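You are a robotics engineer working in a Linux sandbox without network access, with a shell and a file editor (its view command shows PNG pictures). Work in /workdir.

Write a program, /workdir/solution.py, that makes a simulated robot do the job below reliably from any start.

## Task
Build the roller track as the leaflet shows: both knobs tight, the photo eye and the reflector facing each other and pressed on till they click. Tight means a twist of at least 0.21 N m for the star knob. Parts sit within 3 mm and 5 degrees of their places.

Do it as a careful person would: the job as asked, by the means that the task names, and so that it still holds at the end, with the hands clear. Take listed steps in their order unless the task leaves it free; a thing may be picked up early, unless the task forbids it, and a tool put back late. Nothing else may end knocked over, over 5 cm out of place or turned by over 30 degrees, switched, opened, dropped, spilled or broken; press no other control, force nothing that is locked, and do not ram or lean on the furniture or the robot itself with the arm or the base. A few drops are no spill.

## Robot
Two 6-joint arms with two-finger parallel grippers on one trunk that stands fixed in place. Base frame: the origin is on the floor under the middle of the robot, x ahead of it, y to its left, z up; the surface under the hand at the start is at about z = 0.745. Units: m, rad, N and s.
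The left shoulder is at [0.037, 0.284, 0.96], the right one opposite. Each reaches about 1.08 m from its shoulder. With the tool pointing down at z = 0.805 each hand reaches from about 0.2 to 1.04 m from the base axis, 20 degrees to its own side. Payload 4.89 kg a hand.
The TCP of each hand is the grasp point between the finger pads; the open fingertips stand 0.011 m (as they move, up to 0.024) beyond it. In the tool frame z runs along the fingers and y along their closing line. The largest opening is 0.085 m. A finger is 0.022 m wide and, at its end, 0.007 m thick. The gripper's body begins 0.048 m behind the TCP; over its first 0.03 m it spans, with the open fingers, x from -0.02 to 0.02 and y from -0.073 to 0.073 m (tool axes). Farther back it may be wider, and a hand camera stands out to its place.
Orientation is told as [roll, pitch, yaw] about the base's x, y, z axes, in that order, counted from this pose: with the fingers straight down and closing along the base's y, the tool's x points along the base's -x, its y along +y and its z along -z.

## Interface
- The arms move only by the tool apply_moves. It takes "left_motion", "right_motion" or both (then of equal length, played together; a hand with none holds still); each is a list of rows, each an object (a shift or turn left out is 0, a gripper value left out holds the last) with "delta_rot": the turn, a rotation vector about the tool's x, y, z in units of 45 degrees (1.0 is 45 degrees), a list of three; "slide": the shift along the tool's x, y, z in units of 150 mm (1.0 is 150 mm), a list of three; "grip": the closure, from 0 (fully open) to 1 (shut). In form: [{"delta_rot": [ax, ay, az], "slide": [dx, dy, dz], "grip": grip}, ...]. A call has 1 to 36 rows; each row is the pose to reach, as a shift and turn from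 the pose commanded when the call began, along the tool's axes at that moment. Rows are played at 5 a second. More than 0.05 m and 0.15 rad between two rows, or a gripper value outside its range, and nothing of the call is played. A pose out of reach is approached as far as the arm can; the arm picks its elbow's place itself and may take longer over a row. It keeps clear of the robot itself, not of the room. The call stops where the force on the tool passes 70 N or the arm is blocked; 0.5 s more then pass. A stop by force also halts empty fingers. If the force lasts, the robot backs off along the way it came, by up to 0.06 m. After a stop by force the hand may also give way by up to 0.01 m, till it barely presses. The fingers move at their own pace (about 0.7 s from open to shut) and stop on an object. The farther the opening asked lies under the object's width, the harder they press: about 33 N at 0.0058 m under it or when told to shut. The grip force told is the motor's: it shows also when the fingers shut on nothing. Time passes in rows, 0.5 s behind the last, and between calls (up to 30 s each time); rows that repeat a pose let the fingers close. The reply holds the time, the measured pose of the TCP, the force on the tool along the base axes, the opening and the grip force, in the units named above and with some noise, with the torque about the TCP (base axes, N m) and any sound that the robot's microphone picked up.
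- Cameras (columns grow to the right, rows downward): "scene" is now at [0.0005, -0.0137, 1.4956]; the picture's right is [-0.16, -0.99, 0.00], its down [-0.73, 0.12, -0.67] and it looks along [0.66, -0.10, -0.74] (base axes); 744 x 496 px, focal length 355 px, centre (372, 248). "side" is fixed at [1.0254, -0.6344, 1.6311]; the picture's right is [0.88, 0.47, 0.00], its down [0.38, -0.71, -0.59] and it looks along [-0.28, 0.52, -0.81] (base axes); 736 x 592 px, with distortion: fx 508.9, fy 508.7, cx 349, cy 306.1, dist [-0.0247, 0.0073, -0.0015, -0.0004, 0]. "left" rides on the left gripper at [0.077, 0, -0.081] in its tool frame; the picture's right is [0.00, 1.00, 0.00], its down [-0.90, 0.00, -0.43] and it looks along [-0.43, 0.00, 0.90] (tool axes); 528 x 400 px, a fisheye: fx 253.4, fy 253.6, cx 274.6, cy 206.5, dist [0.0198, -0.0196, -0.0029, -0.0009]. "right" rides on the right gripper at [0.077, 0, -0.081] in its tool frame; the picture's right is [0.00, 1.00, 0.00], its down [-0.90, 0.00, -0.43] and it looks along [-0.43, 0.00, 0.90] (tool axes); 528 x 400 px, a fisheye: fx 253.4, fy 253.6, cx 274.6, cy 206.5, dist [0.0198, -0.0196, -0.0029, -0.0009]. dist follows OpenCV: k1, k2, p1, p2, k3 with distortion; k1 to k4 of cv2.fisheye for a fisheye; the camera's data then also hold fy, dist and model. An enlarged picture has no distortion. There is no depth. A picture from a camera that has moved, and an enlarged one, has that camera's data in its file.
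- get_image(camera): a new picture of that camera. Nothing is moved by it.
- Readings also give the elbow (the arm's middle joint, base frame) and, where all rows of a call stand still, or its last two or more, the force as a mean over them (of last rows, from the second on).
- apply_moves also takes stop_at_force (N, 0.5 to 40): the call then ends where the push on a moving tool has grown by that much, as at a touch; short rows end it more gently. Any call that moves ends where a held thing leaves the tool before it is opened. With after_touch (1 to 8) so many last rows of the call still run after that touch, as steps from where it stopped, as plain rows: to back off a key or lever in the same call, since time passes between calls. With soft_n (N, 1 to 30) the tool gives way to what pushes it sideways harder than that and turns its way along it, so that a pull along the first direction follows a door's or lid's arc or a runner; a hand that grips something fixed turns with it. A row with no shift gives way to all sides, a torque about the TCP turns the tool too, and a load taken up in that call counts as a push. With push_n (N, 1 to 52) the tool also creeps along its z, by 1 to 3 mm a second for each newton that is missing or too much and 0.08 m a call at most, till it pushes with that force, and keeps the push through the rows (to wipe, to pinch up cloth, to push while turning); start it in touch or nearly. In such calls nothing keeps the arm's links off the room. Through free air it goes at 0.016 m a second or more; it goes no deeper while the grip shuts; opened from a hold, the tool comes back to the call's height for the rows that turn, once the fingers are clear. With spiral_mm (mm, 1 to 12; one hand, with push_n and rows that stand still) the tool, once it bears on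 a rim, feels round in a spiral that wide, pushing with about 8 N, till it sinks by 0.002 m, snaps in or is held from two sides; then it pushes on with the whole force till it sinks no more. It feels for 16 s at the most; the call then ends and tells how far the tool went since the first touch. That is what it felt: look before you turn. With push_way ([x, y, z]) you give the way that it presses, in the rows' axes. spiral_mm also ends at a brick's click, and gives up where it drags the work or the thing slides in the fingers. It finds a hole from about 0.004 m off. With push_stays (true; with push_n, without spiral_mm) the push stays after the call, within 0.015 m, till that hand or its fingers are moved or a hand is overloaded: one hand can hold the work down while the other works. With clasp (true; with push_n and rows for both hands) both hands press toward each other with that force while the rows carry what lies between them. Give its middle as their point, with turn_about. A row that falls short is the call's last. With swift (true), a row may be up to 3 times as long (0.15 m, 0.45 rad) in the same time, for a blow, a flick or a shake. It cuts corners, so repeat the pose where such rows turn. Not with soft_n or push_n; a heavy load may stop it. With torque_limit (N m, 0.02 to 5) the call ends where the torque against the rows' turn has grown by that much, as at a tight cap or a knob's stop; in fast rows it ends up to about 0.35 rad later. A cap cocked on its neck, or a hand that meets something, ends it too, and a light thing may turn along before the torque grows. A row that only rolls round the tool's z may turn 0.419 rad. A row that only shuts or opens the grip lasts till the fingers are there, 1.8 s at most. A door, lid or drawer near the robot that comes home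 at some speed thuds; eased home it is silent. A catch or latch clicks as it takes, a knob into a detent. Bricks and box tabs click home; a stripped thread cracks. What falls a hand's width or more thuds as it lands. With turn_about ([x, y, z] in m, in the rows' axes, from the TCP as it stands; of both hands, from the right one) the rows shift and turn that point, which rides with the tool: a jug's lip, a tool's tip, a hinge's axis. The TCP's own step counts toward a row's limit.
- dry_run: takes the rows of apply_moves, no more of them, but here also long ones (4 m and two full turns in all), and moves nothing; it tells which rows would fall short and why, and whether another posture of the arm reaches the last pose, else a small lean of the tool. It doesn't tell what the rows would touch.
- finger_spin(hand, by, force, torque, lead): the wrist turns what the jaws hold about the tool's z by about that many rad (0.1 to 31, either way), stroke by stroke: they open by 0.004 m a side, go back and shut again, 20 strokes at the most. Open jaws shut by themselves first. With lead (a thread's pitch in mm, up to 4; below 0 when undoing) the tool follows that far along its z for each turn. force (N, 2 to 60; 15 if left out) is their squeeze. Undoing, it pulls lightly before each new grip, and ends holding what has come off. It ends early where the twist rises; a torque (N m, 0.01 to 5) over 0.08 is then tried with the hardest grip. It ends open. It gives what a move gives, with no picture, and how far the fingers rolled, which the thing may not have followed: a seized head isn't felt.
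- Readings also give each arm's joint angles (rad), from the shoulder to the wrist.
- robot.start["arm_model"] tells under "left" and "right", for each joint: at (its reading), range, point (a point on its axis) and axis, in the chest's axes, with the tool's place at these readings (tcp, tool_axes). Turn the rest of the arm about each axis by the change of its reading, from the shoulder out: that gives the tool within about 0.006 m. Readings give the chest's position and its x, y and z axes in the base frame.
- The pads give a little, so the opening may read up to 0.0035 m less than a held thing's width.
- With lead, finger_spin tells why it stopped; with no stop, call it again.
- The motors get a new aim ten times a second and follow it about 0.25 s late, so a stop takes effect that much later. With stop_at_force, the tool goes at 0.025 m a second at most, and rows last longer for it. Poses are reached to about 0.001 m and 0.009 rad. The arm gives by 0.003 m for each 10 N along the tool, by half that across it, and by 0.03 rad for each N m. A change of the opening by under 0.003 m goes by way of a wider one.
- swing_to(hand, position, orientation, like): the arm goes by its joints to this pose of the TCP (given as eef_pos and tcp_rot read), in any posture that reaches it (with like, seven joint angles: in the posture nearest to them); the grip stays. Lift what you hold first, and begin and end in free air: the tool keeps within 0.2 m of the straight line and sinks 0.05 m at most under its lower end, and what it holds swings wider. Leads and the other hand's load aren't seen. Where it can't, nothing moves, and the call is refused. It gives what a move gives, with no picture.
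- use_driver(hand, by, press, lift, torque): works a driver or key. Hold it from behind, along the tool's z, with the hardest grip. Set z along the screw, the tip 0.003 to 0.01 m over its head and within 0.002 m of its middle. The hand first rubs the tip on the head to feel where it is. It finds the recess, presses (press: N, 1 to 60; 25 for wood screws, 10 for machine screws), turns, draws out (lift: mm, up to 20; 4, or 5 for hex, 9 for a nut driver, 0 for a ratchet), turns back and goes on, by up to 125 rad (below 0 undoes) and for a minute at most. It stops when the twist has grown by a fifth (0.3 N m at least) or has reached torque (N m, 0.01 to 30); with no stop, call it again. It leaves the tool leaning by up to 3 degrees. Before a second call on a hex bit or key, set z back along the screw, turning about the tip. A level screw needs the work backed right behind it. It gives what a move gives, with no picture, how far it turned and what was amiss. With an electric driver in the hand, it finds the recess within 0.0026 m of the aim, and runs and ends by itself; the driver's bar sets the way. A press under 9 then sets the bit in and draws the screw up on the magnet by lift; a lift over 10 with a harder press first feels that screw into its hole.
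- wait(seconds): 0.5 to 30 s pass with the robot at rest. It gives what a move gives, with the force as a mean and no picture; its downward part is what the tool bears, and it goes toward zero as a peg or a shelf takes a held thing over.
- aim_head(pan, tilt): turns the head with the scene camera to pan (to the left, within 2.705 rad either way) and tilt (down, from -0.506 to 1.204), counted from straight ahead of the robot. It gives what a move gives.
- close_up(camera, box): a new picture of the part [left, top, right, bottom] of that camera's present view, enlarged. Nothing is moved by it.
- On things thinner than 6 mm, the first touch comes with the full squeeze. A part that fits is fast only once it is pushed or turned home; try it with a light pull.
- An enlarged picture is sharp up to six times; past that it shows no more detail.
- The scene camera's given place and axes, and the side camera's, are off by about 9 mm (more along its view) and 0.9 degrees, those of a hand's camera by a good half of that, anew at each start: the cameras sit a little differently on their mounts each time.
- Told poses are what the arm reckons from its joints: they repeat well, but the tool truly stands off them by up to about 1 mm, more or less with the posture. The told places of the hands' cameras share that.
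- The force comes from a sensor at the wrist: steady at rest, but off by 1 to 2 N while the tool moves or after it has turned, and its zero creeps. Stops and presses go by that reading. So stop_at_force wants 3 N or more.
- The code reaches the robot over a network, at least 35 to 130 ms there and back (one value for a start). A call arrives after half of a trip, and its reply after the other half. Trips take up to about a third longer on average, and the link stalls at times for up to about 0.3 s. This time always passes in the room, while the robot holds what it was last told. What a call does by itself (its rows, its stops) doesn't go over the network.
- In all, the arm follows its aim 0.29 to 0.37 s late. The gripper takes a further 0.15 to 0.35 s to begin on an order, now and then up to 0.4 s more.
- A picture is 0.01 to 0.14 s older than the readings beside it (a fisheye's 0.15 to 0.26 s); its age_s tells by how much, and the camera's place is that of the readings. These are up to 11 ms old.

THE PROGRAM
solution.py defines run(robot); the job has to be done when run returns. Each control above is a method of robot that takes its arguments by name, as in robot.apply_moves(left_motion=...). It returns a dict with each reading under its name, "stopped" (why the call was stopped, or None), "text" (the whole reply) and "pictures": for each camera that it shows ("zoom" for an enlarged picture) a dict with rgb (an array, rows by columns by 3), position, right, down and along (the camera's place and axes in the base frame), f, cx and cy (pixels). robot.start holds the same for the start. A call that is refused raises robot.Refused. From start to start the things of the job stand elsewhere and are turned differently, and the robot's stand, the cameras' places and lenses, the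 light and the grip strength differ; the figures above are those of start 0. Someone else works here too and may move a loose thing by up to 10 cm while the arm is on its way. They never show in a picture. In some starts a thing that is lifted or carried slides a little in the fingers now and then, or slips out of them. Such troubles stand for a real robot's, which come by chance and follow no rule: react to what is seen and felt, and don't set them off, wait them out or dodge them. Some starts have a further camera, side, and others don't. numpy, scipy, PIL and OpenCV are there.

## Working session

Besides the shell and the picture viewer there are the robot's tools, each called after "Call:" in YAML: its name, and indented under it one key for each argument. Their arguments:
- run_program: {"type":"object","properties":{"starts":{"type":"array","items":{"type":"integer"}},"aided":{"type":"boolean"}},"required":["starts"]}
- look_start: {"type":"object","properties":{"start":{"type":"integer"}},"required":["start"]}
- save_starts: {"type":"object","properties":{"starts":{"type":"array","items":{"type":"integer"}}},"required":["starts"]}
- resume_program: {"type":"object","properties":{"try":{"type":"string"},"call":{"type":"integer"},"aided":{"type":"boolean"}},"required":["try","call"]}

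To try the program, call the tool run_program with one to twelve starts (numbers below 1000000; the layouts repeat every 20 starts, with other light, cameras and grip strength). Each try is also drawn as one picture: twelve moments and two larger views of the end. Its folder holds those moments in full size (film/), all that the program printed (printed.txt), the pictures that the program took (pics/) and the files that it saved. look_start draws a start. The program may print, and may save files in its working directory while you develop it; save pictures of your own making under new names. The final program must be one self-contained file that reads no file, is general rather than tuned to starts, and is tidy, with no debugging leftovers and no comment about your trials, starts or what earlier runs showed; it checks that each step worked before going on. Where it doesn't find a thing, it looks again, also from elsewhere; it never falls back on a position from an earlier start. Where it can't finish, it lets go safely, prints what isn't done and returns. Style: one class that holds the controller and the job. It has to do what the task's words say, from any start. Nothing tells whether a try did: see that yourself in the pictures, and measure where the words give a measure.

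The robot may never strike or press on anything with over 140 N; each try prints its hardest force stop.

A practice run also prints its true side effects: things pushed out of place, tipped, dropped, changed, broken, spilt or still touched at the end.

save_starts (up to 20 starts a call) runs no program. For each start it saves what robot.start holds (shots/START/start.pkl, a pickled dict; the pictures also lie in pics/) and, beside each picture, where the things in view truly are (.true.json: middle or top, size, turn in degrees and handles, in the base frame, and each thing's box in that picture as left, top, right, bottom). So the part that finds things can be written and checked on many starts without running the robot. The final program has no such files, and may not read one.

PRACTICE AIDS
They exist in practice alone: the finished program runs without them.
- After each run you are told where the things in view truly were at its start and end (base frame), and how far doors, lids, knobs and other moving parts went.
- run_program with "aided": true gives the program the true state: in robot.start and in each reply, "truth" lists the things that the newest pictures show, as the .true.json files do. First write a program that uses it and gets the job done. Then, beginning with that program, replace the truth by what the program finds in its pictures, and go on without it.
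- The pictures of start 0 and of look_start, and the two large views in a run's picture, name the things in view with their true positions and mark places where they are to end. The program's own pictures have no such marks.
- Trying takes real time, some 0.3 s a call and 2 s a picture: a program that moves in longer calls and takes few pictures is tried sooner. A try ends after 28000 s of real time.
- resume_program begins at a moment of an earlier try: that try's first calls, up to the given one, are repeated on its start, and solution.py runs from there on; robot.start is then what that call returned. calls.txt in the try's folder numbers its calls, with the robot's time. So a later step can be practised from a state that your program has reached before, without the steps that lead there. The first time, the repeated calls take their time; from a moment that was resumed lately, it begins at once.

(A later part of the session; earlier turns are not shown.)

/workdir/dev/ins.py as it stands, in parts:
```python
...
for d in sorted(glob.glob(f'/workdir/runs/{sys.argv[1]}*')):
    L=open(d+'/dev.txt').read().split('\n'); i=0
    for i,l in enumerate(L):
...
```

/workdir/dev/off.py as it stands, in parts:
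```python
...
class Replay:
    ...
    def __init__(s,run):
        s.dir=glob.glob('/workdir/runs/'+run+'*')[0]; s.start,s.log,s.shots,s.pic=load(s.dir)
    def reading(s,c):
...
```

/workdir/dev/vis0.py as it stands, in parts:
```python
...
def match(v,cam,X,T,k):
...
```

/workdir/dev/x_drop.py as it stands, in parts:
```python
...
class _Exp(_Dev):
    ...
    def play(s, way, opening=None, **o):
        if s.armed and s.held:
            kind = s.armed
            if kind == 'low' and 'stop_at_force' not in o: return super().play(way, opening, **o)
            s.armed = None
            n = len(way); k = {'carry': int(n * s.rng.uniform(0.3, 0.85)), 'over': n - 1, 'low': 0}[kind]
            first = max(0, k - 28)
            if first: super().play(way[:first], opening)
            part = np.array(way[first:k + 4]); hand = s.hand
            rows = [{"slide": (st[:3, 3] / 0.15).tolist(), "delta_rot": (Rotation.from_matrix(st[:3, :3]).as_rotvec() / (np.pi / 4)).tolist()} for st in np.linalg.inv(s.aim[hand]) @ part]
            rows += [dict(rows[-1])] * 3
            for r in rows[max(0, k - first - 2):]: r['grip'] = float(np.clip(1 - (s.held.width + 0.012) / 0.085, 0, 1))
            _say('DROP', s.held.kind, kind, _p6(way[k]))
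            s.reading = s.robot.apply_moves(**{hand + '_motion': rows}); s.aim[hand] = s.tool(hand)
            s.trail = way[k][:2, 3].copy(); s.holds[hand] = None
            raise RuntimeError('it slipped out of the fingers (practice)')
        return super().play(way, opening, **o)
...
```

Call:
run_program:
  starts: [60,61,62,63,64,65,66,67]
  aided: true

```text
start 60: the program ran to its end; ended at 5205 s after 1200 calls; force stops 0; side effects: none; picture: runs/017_start60/film.png
truly, at the start (base frame, m): track bed middle [0.609, -0.052, 0.788], turned -80.0 degrees; side frame middle [0.672, -0.247, 0.762], turned 3.0 degrees; guide rail middle [0.779, -0.355, 0.754], turned -6.0 degrees; side frame middle [0.793, -0.298, 0.762], turned -4.0 degrees; guide rail middle [0.699, -0.483, 0.754], turned -158.0 degrees; conveyor roller middle [0.644, 0.34, 0.757], turned -84.0 degrees; conveyor roller middle [0.683, 0.182, 0.763], turned 2.0 degrees; conveyor roller middle [0.735, 0.184, 0.763], turned 2.0 degrees; conveyor roller middle [0.787, 0.186, 0.763], turned 2.0 degrees; conveyor roller middle [0.875, 0.286, 0.757], turned 165.0 degrees; end stop middle [0.755, -0.151, 0.771], turned -10.0 degrees; star knob middle [0.757, 0.012, 0.753], turned 167.0 degrees; star knob middle [0.861, -0.156, 0.753], turned 152.0 degrees; photo eye middle [0.845, -0.041, 0.76], turned 4.0 degrees; reflector middle [0.843, 0.075, 0.76], turned 78.0 degrees; roller cradle middle [0.735, 0.184, 0.755], turned -88.0 degrees
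truly, at the end (base frame, m): track bed middle [0.609, -0.053, 0.788], turned -80.0 degrees; side frame middle [0.655, -0.045, 0.78], turned -81.0 degrees; guide rail middle [0.655, -0.046, 0.806], turned 100.0 degrees; side frame middle [0.564, -0.06, 0.78], turned 99.0 degrees; guide rail middle [0.565, -0.061, 0.806], turned 100.0 degrees; conveyor roller middle [0.592, 0.05, 0.791], turned 99.0 degrees; conveyor roller middle [0.62, -0.115, 0.791], turned 99.0 degrees; conveyor roller middle [0.606, -0.032, 0.791], turned -81.0 degrees; conveyor roller middle [0.613, -0.074, 0.791], turned 99.0 degrees; conveyor roller middle [0.599, 0.009, 0.791], turned 100.0 degrees; end stop middle [0.628, -0.157, 0.789], turned 99.0 degrees; star knob middle [0.676, -0.171, 0.823], turned 43.0 degrees; star knob middle [0.585, -0.187, 0.823], turned 39.0 degrees; photo eye middle [0.545, 0.066, 0.83], turned -80.0 degrees; reflector middle [0.843, 0.075, 0.76], turned 78.0 degrees; roller track leaflet middle [1.042, -0.028, 0.878], turned -87.0 degrees
frame: it slipped out of the fingers (practice)
roller: it slipped out of the fingers (practice)
roller: the fingers met something
roller: the fingers met something
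roller: the fingers met something
roller: the fingers met something
stop: it slipped out of the fingers (practice)
rail: it slipped out of the fingers (practice)
knob: the fingers met something
reflector: no reflector is found within reach
reflector: the fingers met something
reflector: a move fell short
reflector: a move fell short
reflector: a move fell short
reflector: a move fell short
reflector: a move fell short
reflector: a move fell short
Not done: reflector
The hands are not put away: a move fell short

start 61: the program ran to its end; ended at 2498 s after 679 calls; force stops 0; side effects: none; picture: runs/017_start61/film.png
truly, at the start (base frame, m): track bed middle [0.494, -0.109, 0.788], turned 9.0 degrees; side frame middle [0.69, -0.458, 0.762], turned 165.0 degrees; guide rail middle [0.619, -0.299, 0.754], turned 0.0 degrees; side frame middle [0.668, -0.247, 0.762], turned 0.0 degrees; guide rail middle [0.662, -0.369, 0.754], turned -6.0 degrees; conveyor roller middle [0.628, 0.061, 0.757], turned 37.0 degrees; conveyor roller middle [0.553, 0.451, 0.757], turned 71.0 degrees; conveyor roller middle [0.454, 0.1, 0.757], turned 53.0 degrees; conveyor roller middle [0.441, 0.166, 0.757], turned -81.0 degrees; conveyor roller middle [0.813, 0.168, 0.76], turned 9.0 degrees; end stop middle [0.771, -0.058, 0.771], turned -147.0 degrees; star knob middle [0.799, 0.075, 0.753], turned 160.0 degrees; star knob middle [0.738, 0.076, 0.753], turned -42.0 degrees; photo eye middle [0.535, 0.164, 0.76], turned -31.0 degrees; reflector middle [0.957, 0.275, 0.76], turned 127.0 degrees; roller cradle middle [0.686, 0.258, 0.755], turned -90.0 degrees
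truly, at the end (base frame, m): track bed middle [0.494, -0.108, 0.788], turned 9.0 degrees; side frame middle [0.488, -0.063, 0.78], turned 9.0 degrees; guide rail middle [0.503, -0.154, 0.806], turned -171.0 degrees; side frame middle [0.502, -0.154, 0.78], turned -171.0 degrees; guide rail middle [0.488, -0.062, 0.806], turned -171.0 degrees; conveyor roller middle [0.432, -0.119, 0.791], turned 9.0 degrees; conveyor roller middle [0.558, -0.099, 0.791], turned 9.0 degrees; conveyor roller middle [0.474, -0.112, 0.791], turned 9.0 degrees; conveyor roller middle [0.392, -0.126, 0.791], turned 9.0 degrees; conveyor roller middle [0.516, -0.106, 0.791], turned 9.0 degrees; end stop middle [0.599, -0.092, 0.789], turned 9.0 degrees; star knob middle [0.613, -0.042, 0.823], turned 146.0 degrees; star knob middle [0.628, -0.133, 0.823], turned -62.0 degrees; photo eye middle [0.375, -0.172, 0.83], turned 9.0 degrees; reflector middle [0.361, -0.085, 0.83], turned 10.0 degrees; fuse box middle [0.561, -0.815, 0.748], turned -88.0 degrees
frame: it slipped out of the fingers (practice)
frame: it slipped out of the fingers
roller: it slipped out of the fingers
roller: it slipped out of the fingers (practice)
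stop: it slipped out of the fingers
stop: it slipped out of the fingers (practice)
knob: it slipped out of the fingers (practice)
eye: the eye is not between the fingers

start 62: the program ran to its end; ended at 1724 s after 488 calls; force stops 0; side effects: none; picture: runs/017_start62/film.png
truly, at the start (base frame, m): track bed middle [0.43, 0.034, 0.788], turned 7.0 degrees; side frame middle [0.58, -0.128, 0.762], turned 6.0 degrees; guide rail middle [0.556, -0.233, 0.754], turned 3.0 degrees; side frame middle [0.621, -0.187, 0.762], turned 1.0 degrees; guide rail middle [0.58, -0.383, 0.754], turned 170.0 degrees; conveyor roller middle [0.41, 0.186, 0.757], turned -177.0 degrees; conveyor roller middle [0.277, 0.412, 0.757], turned 153.0 degrees; conveyor roller middle [0.586, 0.308, 0.763], turned 0.0 degrees; conveyor roller middle [0.523, 0.459, 0.757], turned -101.0 degrees; conveyor roller middle [0.69, 0.308, 0.763], turned 0.0 degrees; end stop middle [0.627, 0.158, 0.771], turned -106.0 degrees; star knob middle [0.755, 0.331, 0.753], turned 17.0 degrees; star knob middle [0.65, 0.021, 0.753], turned -143.0 degrees; photo eye middle [0.638, -0.05, 0.76], turned -109.0 degrees; reflector middle [0.737, 0.152, 0.76], turned -28.0 degrees; roller cradle middle [0.586, 0.308, 0.755], turned -90.0 degrees
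truly, at the end (base frame, m): track bed middle [0.43, 0.035, 0.788], turned 7.0 degrees; side frame middle [0.436, -0.01, 0.78], turned -173.0 degrees; guide rail middle [0.424, 0.081, 0.806], turned -173.0 degrees; side frame middle [0.425, 0.081, 0.78], turned -173.0 degrees; guide rail middle [0.436, -0.011, 0.806], turned 7.0 degrees; conveyor roller middle [0.369, 0.027, 0.791], turned -173.0 degrees; conveyor roller middle [0.493, 0.042, 0.791], turned 7.0 degrees; conveyor roller middle [0.41, 0.032, 0.791], turned 7.0 degrees; conveyor roller middle [0.326, 0.022, 0.791], turned -173.0 degrees; conveyor roller middle [0.451, 0.037, 0.791], turned 7.0 degrees; end stop middle [0.535, 0.048, 0.789], turned -173.0 degrees; star knob middle [0.563, 0.005, 0.823], turned -162.0 degrees; star knob middle [0.552, 0.096, 0.823], turned -168.0 degrees; photo eye middle [0.308, -0.024, 0.83], turned 7.0 degrees; reflector middle [0.298, 0.063, 0.832], turned 7.0 degrees; fuse box middle [0.461, -0.765, 0.748], turned -88.0 degrees
roller: the fingers met something
roller: it slipped out of the fingers (practice)
roller: it slipped out of the fingers (practice)
roller: a move fell short
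rail: it slipped out of the fingers (practice)
reflector: it slipped out of the fingers (practice)

start 63: the program ran to its end; ended at 1390 s after 402 calls; force stops 0; side effects: none; picture: runs/017_start63/film.png
truly, at the start (base frame, m): track bed middle [0.52, -0.006, 0.788], turned -89.0 degrees; side frame middle [0.582, -0.199, 0.762], turned 1.0 degrees; guide rail middle [0.551, -0.296, 0.754], turned -180.0 degrees; side frame middle [0.56, -0.239, 0.762], turned -2.0 degrees; guide rail middle [0.709, -0.437, 0.754], turned 135.0 degrees; conveyor roller middle [0.323, 0.138, 0.757], turned 113.0 degrees; conveyor roller middle [0.39, 0.303, 0.759], turned 68.0 degrees; conveyor roller middle [0.566, 0.287, 0.761], turned 59.0 degrees; conveyor roller middle [0.788, 0.276, 0.757], turned 80.0 degrees; conveyor roller middle [0.772, 0.376, 0.757], turned 119.0 degrees; end stop middle [0.651, 0.034, 0.771], turned 6.0 degrees; star knob middle [0.64, -0.087, 0.753], turned -58.0 degrees; star knob middle [0.707, 0.032, 0.753], turned 10.0 degrees; photo eye middle [0.656, 0.133, 0.76], turned 32.0 degrees; reflector middle [0.415, 0.126, 0.76], turned 118.0 degrees; roller cradle middle [0.534, 0.29, 0.755], turned -93.0 degrees
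truly, at the end (base frame, m): track bed middle [0.527, -0.005, 0.788], turned -86.0 degrees; side frame middle [0.481, -0.008, 0.78], turned 94.0 degrees; guide rail middle [0.551, -0.296, 0.754], turned -180.0 degrees; side frame middle [0.432, -0.071, 0.753], turned 92.0 degrees; guide rail middle [0.709, -0.437, 0.754], turned 135.0 degrees; conveyor roller middle [0.323, 0.138, 0.757], turned 113.0 degrees; conveyor roller middle [0.39, 0.303, 0.759], turned 68.0 degrees; conveyor roller middle [0.566, 0.287, 0.761], turned 59.0 degrees; conveyor roller middle [0.788, 0.276, 0.757], turned 80.0 degrees; conveyor roller middle [0.772, 0.376, 0.757], turned 119.0 degrees; end stop middle [0.651, 0.034, 0.771], turned 6.0 degrees; star knob middle [0.64, -0.087, 0.753], turned -58.0 degrees; star knob middle [0.707, 0.032, 0.753], turned 10.0 degrees; photo eye middle [0.656, 0.133, 0.76], turned 32.0 degrees; reflector middle [0.415, 0.126, 0.76], turned 118.0 degrees; fuse box middle [0.461, -0.815, 0.748], turned -88.0 degrees
frame: it slipped out of the fingers (practice)
frame: no frame is found within reach
frame: the frame does not sit in its place
frame: it slipped out of the fingers
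frame: the fingers met something
frame: the frame is not between the fingers
frame: the frame is not between the fingers
frame: the frame is not between the fingers
Not done: frame, roller, roller, roller, roller, roller, stop, rail, rail, knob, knob, eye, reflector

start 64: the program ran to its end; ended at 1560 s after 429 calls; force stops 0; side effects: none; picture: runs/017_start64/film.png
truly, at the start (base frame, m): track bed middle [0.607, -0.04, 0.788], turned -92.0 degrees; side frame middle [0.707, -0.242, 0.762], turned 0.0 degrees; guide rail middle [0.707, -0.328, 0.754], turned -4.0 degrees; side frame middle [0.749, -0.278, 0.762], turned -2.0 degrees; guide rail middle [0.625, -0.387, 0.754], turned 2.0 degrees; conveyor roller middle [0.578, 0.35, 0.757], turned 12.0 degrees; conveyor roller middle [0.359, 0.027, 0.757], turned -120.0 degrees; conveyor roller middle [0.74, 0.061, 0.757], turned -160.0 degrees; conveyor roller middle [0.741, 0.198, 0.763], turned 0.0 degrees; conveyor roller middle [0.819, 0.215, 0.76], turned 85.0 degrees; end stop middle [0.793, -0.062, 0.771], turned 98.0 degrees; star knob middle [0.76, -0.126, 0.753], turned 24.0 degrees; star knob middle [0.653, -0.48, 0.753], turned -99.0 degrees; photo eye middle [0.734, 0.297, 0.76], turned 18.0 degrees; reflector middle [0.464, 0.028, 0.76], turned -119.0 degrees; roller cradle middle [0.689, 0.198, 0.755], turned -90.0 degrees
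truly, at the end (base frame, m): track bed middle [0.607, -0.04, 0.788], turned -92.0 degrees; side frame middle [0.653, -0.042, 0.78], turned 88.0 degrees; guide rail middle [0.653, -0.042, 0.806], turned 88.0 degrees; side frame middle [0.561, -0.039, 0.78], turned 88.0 degrees; guide rail middle [0.562, -0.039, 0.806], turned 88.0 degrees; conveyor roller middle [0.608, -0.019, 0.791], turned -92.0 degrees; conveyor roller middle [0.61, 0.065, 0.791], turned 88.0 degrees; conveyor roller middle [0.609, 0.023, 0.791], turned 88.0 degrees; conveyor roller middle [0.607, -0.061, 0.791], turned -92.0 degrees; conveyor roller middle [0.605, -0.103, 0.791], turned 88.0 degrees; end stop middle [0.604, -0.145, 0.789], turned 89.0 degrees; star knob middle [0.557, -0.166, 0.823], turned -96.0 degrees; star knob middle [0.649, -0.169, 0.823], turned 122.0 degrees; photo eye middle [0.567, 0.089, 0.83], turned -92.0 degrees; reflector middle [0.655, 0.087, 0.83], turned -92.0 degrees; fuse box middle [0.561, -0.865, 0.748], turned -88.0 degrees
roller: it slipped out of the fingers (practice)
roller: it slipped out of the fingers (practice)
rail: it slipped out of the fingers (practice)
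rail: it slipped out of the fingers (practice)

start 65: the program ran to its end; ended at 2200 s after 650 calls; force stops 0; side effects: none; picture: runs/017_start65/film.png
truly, at the start (base frame, m): track bed middle [0.64, 0.041, 0.788], turned 89.0 degrees; side frame middle [0.701, -0.135, 0.762], turned 0.0 degrees; guide rail middle [0.603, -0.167, 0.754], turned 180.0 degrees; side frame middle [0.709, -0.273, 0.762], turned 160.0 degrees; guide rail middle [0.706, -0.394, 0.754], turned -4.0 degrees; conveyor roller middle [0.546, 0.311, 0.757], turned -2.0 degrees; conveyor roller middle [0.421, 0.14, 0.757], turned -144.0 degrees; conveyor roller middle [0.447, 0.326, 0.757], turned 161.0 degrees; conveyor roller middle [0.867, 0.406, 0.757], turned 99.0 degrees; conveyor roller middle [0.652, 0.232, 0.757], turned -94.0 degrees; end stop middle [0.766, 0.178, 0.771], turned 21.0 degrees; star knob middle [0.842, 0.218, 0.753], turned -84.0 degrees; star knob middle [0.795, 0.069, 0.753], turned -139.0 degrees; photo eye middle [0.82, -0.088, 0.76], turned 29.0 degrees; reflector middle [0.812, 0.0, 0.76], turned -172.0 degrees; roller cradle middle [0.686, 0.308, 0.755], turned -90.0 degrees
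truly, at the end (base frame, m): track bed middle [0.64, 0.041, 0.788], turned 89.0 degrees; side frame middle [0.594, 0.042, 0.78], turned 89.0 degrees; guide rail middle [0.595, 0.042, 0.806], turned -91.0 degrees; side frame middle [0.686, 0.04, 0.78], turned 89.0 degrees; guide rail middle [0.686, 0.04, 0.806], turned 89.0 degrees; conveyor roller middle [0.64, 0.021, 0.791], turned 89.0 degrees; conveyor roller middle [0.639, -0.021, 0.791], turned -91.0 degrees; conveyor roller middle [0.641, 0.063, 0.791], turned 89.0 degrees; conveyor roller middle [0.638, -0.063, 0.791], turned -91.0 degrees; conveyor roller middle [0.642, 0.104, 0.791], turned 89.0 degrees; end stop middle [0.642, 0.146, 0.789], turned 89.0 degrees; star knob middle [0.688, 0.168, 0.823], turned -19.0 degrees; star knob middle [0.597, 0.17, 0.823], turned 131.0 degrees; photo eye middle [0.681, -0.088, 0.83], turned 88.0 degrees; reflector middle [0.593, -0.086, 0.83], turned 88.0 degrees; fuse box middle [0.561, -0.765, 0.748], turned -88.0 degrees
frame: it slipped out of the fingers (practice)
roller: it slipped out of the fingers
roller: it slipped out of the fingers (practice)
roller: it slipped out of the fingers (practice)
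rail: it slipped out of the fingers
rail: it slipped out of the fingers
knob: it slipped out of the fingers (practice)

start 66: the program ran to its end; ended at 5158 s after 833 calls; force stops 0; side effects: none; picture: runs/017_start66/film.png
truly, at the start (base frame, m): track bed middle [0.536, 0.061, 0.788], turned 81.0 degrees; side frame middle [0.598, -0.152, 0.762], turned 1.0 degrees; guide rail middle [0.694, -0.258, 0.754], turned 0.0 degrees; side frame middle [0.585, -0.201, 0.762], turned -2.0 degrees; guide rail middle [0.655, -0.367, 0.754], turned 171.0 degrees; conveyor roller middle [0.318, 0.264, 0.757], turned -154.0 degrees; conveyor roller middle [0.739, 0.392, 0.757], turned 115.0 degrees; conveyor roller middle [0.586, 0.308, 0.763], turned 0.0 degrees; conveyor roller middle [0.638, 0.308, 0.763], turned 0.0 degrees; conveyor roller middle [0.725, 0.277, 0.757], turned 180.0 degrees; end stop middle [0.708, 0.062, 0.771], turned 44.0 degrees; star knob middle [0.726, -0.03, 0.753], turned 53.0 degrees; star knob middle [0.688, -0.102, 0.753], turned 158.0 degrees; photo eye middle [0.39, 0.207, 0.76], turned -153.0 degrees; reflector middle [0.671, 0.208, 0.76], turned 15.0 degrees; roller cradle middle [0.586, 0.308, 0.755], turned -90.0 degrees
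truly, at the end (base frame, m): track bed middle [0.536, 0.061, 0.788], turned 81.0 degrees; side frame middle [0.582, 0.054, 0.78], turned -99.0 degrees; guide rail middle [0.582, 0.053, 0.806], turned -99.0 degrees; side frame middle [0.49, 0.068, 0.78], turned -99.0 degrees; guide rail middle [0.49, 0.069, 0.806], turned 81.0 degrees; conveyor roller middle [0.525, -0.001, 0.791], turned 84.0 degrees; conveyor roller middle [0.519, -0.043, 0.791], turned 83.0 degrees; conveyor roller middle [0.532, 0.04, 0.791], turned -99.0 degrees; conveyor roller middle [0.539, 0.081, 0.791], turned 81.0 degrees; conveyor roller middle [0.545, 0.123, 0.791], turned -99.0 degrees; end stop middle [0.554, 0.165, 0.789], turned 81.0 degrees; star knob middle [0.511, 0.194, 0.823], turned 143.0 degrees; star knob middle [0.602, 0.18, 0.823], turned 68.0 degrees; photo eye middle [0.39, 0.207, 0.76], turned -153.0 degrees; reflector middle [0.671, 0.208, 0.76], turned 15.0 degrees; fuse box middle [0.461, -0.765, 0.748], turned -88.0 degrees
roller: the roller is not between the fingers
roller: it slipped out of the fingers (practice)
roller: it slipped out of the fingers
stop: it slipped out of the fingers (practice)
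knob: it slipped out of the fingers
knob: it slipped out of the fingers (practice)
knob: it slipped out of the fingers
knob: the knob does not get fast
knob: the knob does not get fast
knob: the knob does not get fast
knob: the knob does not get fast
knob: the knob does not get fast
knob: the knob does not get fast
knob: the knob does not get fast
knob: the knob does not get fast
Not done: knob, eye, reflector

start 67: the program ran to its end; ended at 1685 s after 484 calls; force stops 0; side effects: none; picture: runs/017_start67/film.png
truly, at the start (base frame, m): track bed middle [0.457, -0.025, 0.788], turned -159.0 degrees; side frame middle [0.67, -0.189, 0.762], turned -2.0 degrees; guide rail middle [0.605, -0.282, 0.754], turned 5.0 degrees; side frame middle [0.576, -0.234, 0.762], turned -1.0 degrees; guide rail middle [0.62, -0.39, 0.754], turned 160.0 degrees; conveyor roller middle [0.559, 0.131, 0.757], turned -101.0 degrees; conveyor roller middle [0.307, 0.291, 0.757], turned -162.0 degrees; conveyor roller middle [0.586, 0.236, 0.761], turned 106.0 degrees; conveyor roller middle [0.644, 0.37, 0.757], turned 81.0 degrees; conveyor roller middle [0.739, 0.257, 0.763], turned 0.0 degrees; end stop middle [0.702, 0.09, 0.771], turned 84.0 degrees; star knob middle [0.674, -0.086, 0.753], turned -107.0 degrees; star knob middle [0.787, -0.058, 0.753], turned 83.0 degrees; photo eye middle [0.806, 0.293, 0.76], turned -90.0 degrees; reflector middle [0.679, 0.155, 0.76], turned -1.0 degrees; roller cradle middle [0.635, 0.257, 0.755], turned -90.0 degrees
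truly, at the end (base frame, m): track bed middle [0.456, -0.024, 0.788], turned -159.0 degrees; side frame middle [0.44, 0.019, 0.78], turned 21.0 degrees; guide rail middle [0.473, -0.067, 0.806], turned 21.0 degrees; side frame middle [0.472, -0.067, 0.78], turned 21.0 degrees; guide rail middle [0.44, 0.019, 0.806], turned -159.0 degrees; conveyor roller middle [0.476, -0.018, 0.791], turned 21.0 degrees; conveyor roller middle [0.436, -0.031, 0.791], turned 21.0 degrees; conveyor roller middle [0.397, -0.047, 0.791], turned -159.0 degrees; conveyor roller middle [0.554, 0.013, 0.791], turned -159.0 degrees; conveyor roller middle [0.516, -0.002, 0.791], turned -159.0 degrees; end stop middle [0.358, -0.062, 0.789], turned 21.0 degrees; star knob middle [0.353, -0.113, 0.823], turned 118.0 degrees; star knob middle [0.32, -0.026, 0.823], turned 93.0 degrees; photo eye middle [0.561, 0.061, 0.83], turned -159.0 degrees; reflector middle [0.592, -0.021, 0.83], turned -159.0 degrees; fuse box middle [0.511, -0.815, 0.748], turned -88.0 degrees
frame: it slipped out of the fingers (practice)
stop: it slipped out of the fingers (practice)
rail: it slipped out of the fingers (practice)
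knob: it slipped out of the fingers (practice)
```

```bash
cd /workdir && cat > dev/ev.py <<'E'
"""ev.py RUN [c0 c1] : events with the call number (or all lines between two calls)"""
import sys,glob,re
d=glob.glob('/workdir/runs/'+sys.argv[1]+'*')[0]; c=0; last=None
lo,hi=(int(sys.argv[2]),int(sys.argv[3])) if len(sys.argv)>3 else (0,1e9); full=len(sys.argv)>4
for l in open(d+'/dev.txt'):
    l=l.rstrip(); m=re.match(r'\s*#(\d+)',l)
    if m: c=int(m.group(1))
    if not lo<=c<=hi: continue
    if full: print(l.replace("'stop_at_force'","saf").replace('stopped in row','row')[:int(sys.argv[4])]); continue
    if re.match(r'! (advance|survey|recover)|DROP |plan_rescue|  recognised|> (resume|hand_over|search|tap)|  spot|.*RELAY|#\d+ REFUSED|.*passed its limit|.*blocked',l):
        print(c,re.sub(r'RuntimeError|\.0(?=[ )])','',l)[:210])
E
python3 dev/ev.py 017_start60
```

```text
45 DROP frame over (609.3 -52 883.2)(-137.30 116.28 0.13)
46 ! advance ('it slipped out of the fingers (practice)')
73   recognised reflector cpu 14 None TRUE (843 75 760) yaw 78 tilt 0
73 > search  frame 1 t=233
82   recognised frame cpu 7 ('(604 -11.4 763.3)(-0.40 -0.40 99.33)', 'up', '(-0.00 -0.01 1.00)', 'e0.58 c0.82 m0.93 n2235') TRUE (610 -53 780) yaw 99 tilt 0
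82 > search  reflector 1 t=279
91   recognised reflector cpu 14 ('(608.4 79 735.3)(-1.76 -0.42 -170.47)', 'up', '(0.02 0.00 1.00)', 'e0.45 c0.40 m0.77 n309') TRUE (843 75 760) yaw 78 tilt 0
91 plan_rescue frame left (603.7 -11.4 796.5)(-136.94 116.28 -0.55) w16 o30 c0.04 up [0. 0. 1.]
97   spot (450 0 745)(0.00 0.00 90.00) cpu 1
110   recognised frame cpu 5 ('(450.7 -41.5 745.3)(0.51 -0.43 -90.17)', 'up', '(-0.00 0.01 1.00)', 'e0.66 c0.97 m1.09 n2307') TRUE (449 -42 762) yaw 90 tilt 0
148 DROP roller carry (687 102.2 877.8)(-45.73 173.31 0.38)
149 ! advance ('it slipped out of the fingers (practice)')
180   recognised roller cpu 6 ('(776.3 -101.5 756.5)(20.79 -0.61 2.86)', 'up', '(0.02 0.35 0.93)', 'e0.51 c0.82 m0.82 n887') TRUE (776 -102 757) yaw 92 tilt 64
189   recognised knob cpu 4 ('(710.8 -123 744.8)(1.67 3.83 25.16)', 'up', '(-0.06 0.04 1.00)', 'e0.54 c0.43 m0.76 n551') TRUE (712 -123 753) yaw 114 tilt 0
198   recognised reflector cpu 30 None TRUE (843 75 760) yaw 78 tilt 0
198 > search  reflector 1 t=672
210   recognised reflector cpu 32 None TRUE (843 75 760) yaw 78 tilt 0
219   recognised reflector cpu 29 None TRUE (843 75 760) yaw 78 tilt 0
228   recognised reflector cpu 27 None TRUE (843 75 760) yaw 78 tilt 0
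237   recognised reflector cpu 29 None TRUE (843 75 760) yaw 78 tilt 0
249   recognised reflector cpu 32 ('(609.8 -115.5 754.4)(-54.35 85.61 51.60)', 'up', '(-0.99 0.04 -0.11)', 'e0.40 c1.00 m0.66 n144') TRUE (843 75 760) yaw 78 tilt 0
249 plan_rescue reflector right (617.8 -99.4 778.9)(148.39 98.38 -10.59) w22 o36 c10.53 up [-1.  0.  0.]
254 ! advance ('the fingers met something')
288   recognised reflector cpu 20 None TRUE (843 75 760) yaw 78 tilt 0
288 > search  reflector 1 t=1131
297   recognised reflector cpu 17 ('(643.2 86.8 754.1)(128.53 23.10 -121.57)', 'up', '(-0.99 -0.16 -0.07)', 'e0.53 c0.40 m0.79 n139') TRUE (843 75 760) yaw 78 tilt 0
297 plan_rescue reflector left (625.6 89.6 777.9)(132.04 -109.30 22.73) w30 o44 c11.14 up [-1. -0. -0.]
301 ! advance ('the fingers met something')
332   recognised reflector cpu 30 None TRUE (843 75 760) yaw 78 tilt 0
332 > search  reflector 1 t=1302
341   recognised reflector cpu 1 None TRUE (843 75 760) yaw 78 tilt 0
350   recognised reflector cpu 1 None TRUE (843 75 760) yaw 78 tilt 0
362   recognised reflector cpu 31 None TRUE (843 75 760) yaw 78 tilt 0
371   recognised reflector cpu 30 None TRUE (843 75 760) yaw 78 tilt 0
383   recognised reflector cpu 31 ('(623.5 -108.9 751.9)(-71.18 -49.93 57.04)', 'up', '(-0.00 -0.99 0.13)', 'e0.61 c0.83 m0.91 n116') TRUE (843 75 760) yaw 78 tilt 0
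383 plan_rescue reflector right (613.5 -103.6 781.5)(-29.79 -169.93 -1.95) w25 o39 c6.83 up [ 0. -1.  0.]
388 ! advance ('the fingers met something')
420   recognised reflector cpu 1 None TRUE (843 75 760) yaw 78 tilt 0
420 > search  reflector 1 t=1700
429   recognised reflector cpu 1 None TRUE (843 75 760) yaw 78 tilt 0
438   recognised reflector cpu 1 None TRUE (843 75 760) yaw 78 tilt 0
447   recognised reflector cpu 29 ('(642.3 73.9 752.8)(-73.48 68.02 80.08)', 'up', '(-1.00 0.09 0.01)', 'e0.55 c0.46 m0.90 n297') TRUE (843 75 760) yaw 78 tilt 0
447 plan_rescue reflector left (642.2 88.7 779.3)(-113.97 -134.35 5.06) w22 o36 c6.55 up [-1.  0.  0.]
452 ! advance ('the fingers met something')
483   recognised reflector cpu 35 None TRUE (843 75 760) yaw 78 tilt 0
483 > search  reflector 1 t=1942
492   recognised reflector cpu 35 None TRUE (843 75 760) yaw 78 tilt 0
501   recognised reflector cpu 33 None TRUE (843 75 760) yaw 78 tilt 0
510   recognised reflector cpu 38 None TRUE (843 75 760) yaw 78 tilt 0
522   recognised reflector cpu 34 None TRUE (843 75 760) yaw 78 tilt 0
531   recognised reflector cpu 30 None TRUE (843 75 760) yaw 78 tilt 0
566 plan roller left (735 187.9 759.2)(-1.75 1.59 92.38) (42.2 0 23.3)(-0.00 -154.79 -0.00) o29 c19.35 RELAY
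577   spot (450 0 757.1)(0.00 0.00 -45.00) cpu 4
641 DROP stop low (619.5 -158 857.8)(-179.22 -14.79 0.20)
642 ! advance ('it slipped out of the fingers (practice)')
672   recognised stop cpu 11 ('(636.1 -154.7 783)(0.82 -23.18 9.29)', 'up', '(0.39 -0.02 0.92)', 'e0.61 c0.99 m0.89 n1777') TRUE (625 -156 808) yaw 99 tilt 23
681   recognised reflector cpu 31 None TRUE (843 75 760) yaw 78 tilt 0
681 > search  reflector 1 t=2749
691   recognised reflector cpu 1 None TRUE (843 75 760) yaw 78 tilt 0
700   recognised reflector cpu 39 None TRUE (843 75 760) yaw 78 tilt 0
709   recognised reflector cpu 19 None TRUE (843 75 760) yaw 78 tilt 0
718   recognised reflector cpu 32 None TRUE (843 75 760) yaw 78 tilt 0
727   recognised reflector cpu 32 None TRUE (843 75 760) yaw 78 tilt 0
727 plan_rescue stop right (629.8 -155 823.6)(14.25 -177.45 1.89) w20 o34 c0.11 up [0. 0. 1.]
734   spot (450 0 745)(0.00 0.00 90.00) cpu 2
747   recognised stop cpu 10 ('(449 0.5 743.9)(0.31 0.04 90.22)', 'up', '(0.00 0.00 1.00)', 'e0.67 c0.95 m0.98 n1869') TRUE (450 0 771) yaw -180 tilt 0
768 DROP rail carry (669.8 -446.8 866)(50.31 -172.79 -0.01)
769 ! advance ('it slipped out of the fingers (practice)')
796   recognised rail cpu 2 ('(688.8 -445.8 752.8)(88.16 17.41 17.66)', 'up', '(0.00 1.00 0.01)', 'e0.69 c0.99 m1.20 n1602') TRUE (692 -455 753) yaw -158 tilt 90
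805   recognised reflector cpu 33 None TRUE (843 75 760) yaw 78 tilt 0
805 > search  reflector 1 t=3296
814   recognised reflector cpu 1 None TRUE (843 75 760) yaw 78 tilt 0
823   recognised reflector cpu 1 None TRUE (843 75 760) yaw 78 tilt 0
832   recognised reflector cpu 33 None TRUE (843 75 760) yaw 78 tilt 0
841   recognised reflector cpu 29 None TRUE (843 75 760) yaw 78 tilt 0
850   recognised reflector cpu 29 None TRUE (843 75 760) yaw 78 tilt 0
850 plan_rescue rail right (655.1 -469.2 773)(-34.91 176.42 -0.93) w18 o32 c-0.93 up [0. 0. 1.] handed onward
856 > hand_over 40 t=3584
868   spot (450 0 745)(0.00 0.00 90.00) cpu 2
880   recognised rail cpu 2 ('(451.3 0.2 745.3)(0.44 0.36 90.37)', 'up', '(0.00 0.01 1.00)', 'e0.72 c0.97 m1.25 n1602') TRUE (450 0 754) yaw -90 tilt 180
935 ! advance ('the fingers met something')
966   recognised knob cpu 6 ('(711.1 -122 744.7)(1.88 4.67 -34.66)', 'up', '(-0.09 0.01 1.00)', 'e0.57 c0.73 m0.86 n554') TRUE (712 -123 753) yaw 114 tilt 0
977   recognised reflector cpu 1 None TRUE (843 75 760) yaw 78 tilt 0
977 > search  reflector 1 t=4129
988   recognised reflector cpu 1 None TRUE (843 75 760) yaw 78 tilt 0
997   recognised reflector cpu 33 None TRUE (843 75 760) yaw 78 tilt 0
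1006   recognised reflector cpu 33 None TRUE (843 75 760) yaw 78 tilt 0
1015   recognised reflector cpu 28 None TRUE (843 75 760) yaw 78 tilt 0
1024   recognised reflector cpu 27 None TRUE (843 75 760) yaw 78 tilt 0
1055 ! advance ('no reflector is found within reach')
1087   recognised reflector cpu 16 None TRUE (843 75 760) yaw 78 tilt 0
1087 > search  reflector 1 t=4726
1096   recognised reflector cpu 1 None TRUE (843 75 760) yaw 78 tilt 0
1105   recognised reflector cpu 18 None TRUE (843 75 760) yaw 78 tilt 0
1114   recognised reflector cpu 33 None TRUE (843 75 760) yaw 78 tilt 0
1123   recognised reflector cpu 29 ('(985.1 -245.8 745.7)(-10.19 11.59 169.75)', 'up', '(-0.13 0.12 0.98)', 'e0.81 c0.82 m1.24 n188') TRUE (843 75 760) yaw 78 tilt 0
1123 plan_rescue reflector right (978.8 -251.4 774.8)(-129.55 -112.73 -27.94) w25 o33 c12.66 up [0. 0. 1.]
1131 ! advance ('the fingers met something')
1159   recognised reflector cpu 1 None TRUE (843 75 760) yaw 78 tilt 0
1159 > search  reflector 1 t=5057
1168   recognised reflector cpu 2 None TRUE (843 75 760) yaw 78 tilt 0
1177   recognised reflector cpu 2 None TRUE (843 75 760) yaw 78 tilt 0
1186   recognised reflector cpu 35 ('(944.5 -49.9 758.1)(-18.33 69.75 -20.22)', 'up', '(-0.85 -0.42 0.31)', 'e0.49 c0.94 m0.85 n393') TRUE (843 75 760) yaw 78 tilt 0
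1186 plan_rescue reflector left (941.7 -39.3 780.1)(143.29 5.98 58.21) w22 o27 c13.76 up [-1.  0. -0.]
1188 ! advance ('a move fell short')
1190 ! recover ('a move fell short')
1192 ! recover ('a move fell short')
1194 ! recover ('a move fell short')
1196 ! recover ('a move fell short')
1198 ! recover ('a move fell short')
1200 ! recover ('a move fell short')
```

```bash
cd /workdir && grep '^<   \|^< bed' runs/017_start60/dev.txt | head -17 | cut -c1-120; python3 dev/ev.py 017_start60 1186 1192 330;  python3 dev/ev.py 017_start60 928 936 200; python3 dev/shots.py 017_start60 2-18 400 raw
```

```text
< bed (609.3 -52.1 745.0)(0.00 0.00 -80.45) ['(4.2 4.6 -2.1)(-0.10 -0.04 0.17)', '(-0.4 3.6 1.0)(0.20 0.02 0.41)'] clutt
<    cradle (736.0 178.3 745.0)(0.01 -0.01 92.43) 
<    frame (793.6 -297.8 745.0)(0.01 -0.01 176.45) 
<    frame (671.6 -246.9 745.0)(-0.01 0.01 3.16) 
<    roller (683.5 182.4 760.3)(0.16 -0.15 92.24) 
<    roller (788.5 187.0 759.8)(0.82 -0.83 92.46) 
<    roller (736.0 184.9 759.9)(0.70 -0.72 92.41) 
<    roller (644.7 341.0 758.6)(0.08 -1.45 6.61) 
<    roller (874.6 286.9 758.8)(1.36 -1.72 75.62) 
<    stop (754.1 -151.3 745.0)(-0.04 -0.03 79.86) 
<    rail (698.9 -482.7 745.0)(-0.03 -0.01 22.47) 
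<    rail (779.5 -354.5 745.0)(-0.01 -0.01 174.06) 
<    knob (758.2 12.0 745.0)(0.00 -0.00 -2.32) 
<    knob (860.3 -155.6 745.0)(-0.00 -0.00 -2.15) 
<    eye (844.7 -43.9 745.0)(-0.01 -0.02 94.43) 
<    reflector (730.2 635.2 745.0)(-0.01 0.04 -0.26) 
< bed (609.4 -52.4 745.0)(-0.01 -0.00 -80.42) ['(4.2 4.6 -2.1)(-0.10 -0.04 0.17)', '(-0.4 3.6 1.0)(0.20 0.02 0.41)'] clu
  #1186 l   (782.8 11.2 328.8) F(-1.1 1.6 -0.7) T(-0.25 -0.14 0.02) o85.3 g0
  recognised reflector cpu 35 ('(944.5 -49.9 758.1)(-18.33 69.75 -20.22)', 'up', '(-0.85 -0.42 0.31)', 'e0.49 c0.94 m0.85 n393') TRUE (843.0 75.0 760.0) yaw 78.0 tilt 0
< bed (609.5 -52.5 745.0)(0.01 -0.00 -80.46) ['(4.2 4.6 -2.1)(-0.10 -0.04 0.17)', '(-0.4 3.6 1.0)(0.20 0.02 0.41)'] clutter 15
<    cradle (738.2 180.0 745.0)(-0.01 0.00 92.52)
<    reflector (944.5 -49.9 758.1)(-18.33 69.75 -20.22) STRAY
> advance reflector t=5152
> rescue reflector t=5152
plan_rescue reflector left (941.7 -39.3 780.1)(143.29 5.98 58.21) w22 o27 c13.76 up [-1.  0. -0.]
> take   t=5152
  #1188 l   (797.3 6.8 327.8) F(-0.7 0.6 -0.6) T(-0.07 -0.08 0.03) o27.2 g0
! take RuntimeError('a move fell short')
! rescue RuntimeError('a move fell short')
! advance RuntimeError('a move fell short')
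> recover t=5187
  #1189 l   (797.1 6.9 327.9) F(-0.7 0.6 -0.2) T(-0.08 -0.07 0.03) o35.2 g0
  #1190 l   (795.5 8.6 335.2) F(-0.9 1.2 -0.7) T(-0.15 -0.10 0.02) o35.2 g0
! recover RuntimeError('a move fell short')
> recover t=5190
  #1191 l   (795.6 8.6 335.2) F(-0.8 0.9 -0.9) T(-0.12 -0.09 0.03) o43.2 g0
  #1192 l   (793.6 10.0 343.5) F(-0.5 0.9 -0.4) T(-0.11 -0.04 0.01) o43.2 g0
! recover RuntimeError('a move fell short')
> recover t=5193
  #928 r   (585.7 -186.2 99.1) F(-0.4 0.3 0.2) T(-0.03 -0.08 0.00) o56.5 g0
  #929 r   (586.0 -185.2 169.0) F(-0.7 0.6 0.2) T(-0.12 -0.11 -0.02) o56.5 g0
> check knob t=3967
    fit track d(-0.5 -0.6 0.2)(-0.07 0.02 0.01) e0.73 c0.92 m1.19 n1709
    fit knob d(-0.2 0.0 -0.1)(0.01 0.61 -0.04) e0.60 c0.88 m1.12 n134
> advance knob t=3967
> approach knob t=3967
plan knob right (711.5 -123.2 745.0)(-0.00 0.00 113.56) (0.0 0.0 27.7)(90.00 -155.88 -0.00) o46 c0.37
  #931 r   (686.1 -136.8 168.1) F(-0.3 1.8 2.4) T(-0.42 -0.01 -0.18) o46.5 g0
  #932 r   (711.6 -123.4 107.7) F(0.2 2.1 3.2) T(-0.47 0.05 -0.21) o46.5 g0
    fit knob d(0.1 -0.2 -0.0)(-0.02 -0.00 -18.64) e0.69 c0.41 m1.11 n137
> take   t=3981
  #934 r   (711.8 -123.3 62.4) F(-0.7 2.6 3.5) T(-0.55 -0.08 -0.21) o46.5 g0
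  #935 r  {saf: 8} (712.2 -123.4 46.4) F(-0.7 0.4 1.7) T(-0.13 0.00 0.00) o46.5 g0 row 7 (right hand): FORCE
! take RuntimeError('the fingers met something')
! advance RuntimeError('the fingers met something')
> recover t=3986
  #936 r   (713.1 -121.1 45.5) F(5.2 6.8 -1.6) T(-0.11 0.21 -0.02) o52.7 g0
```

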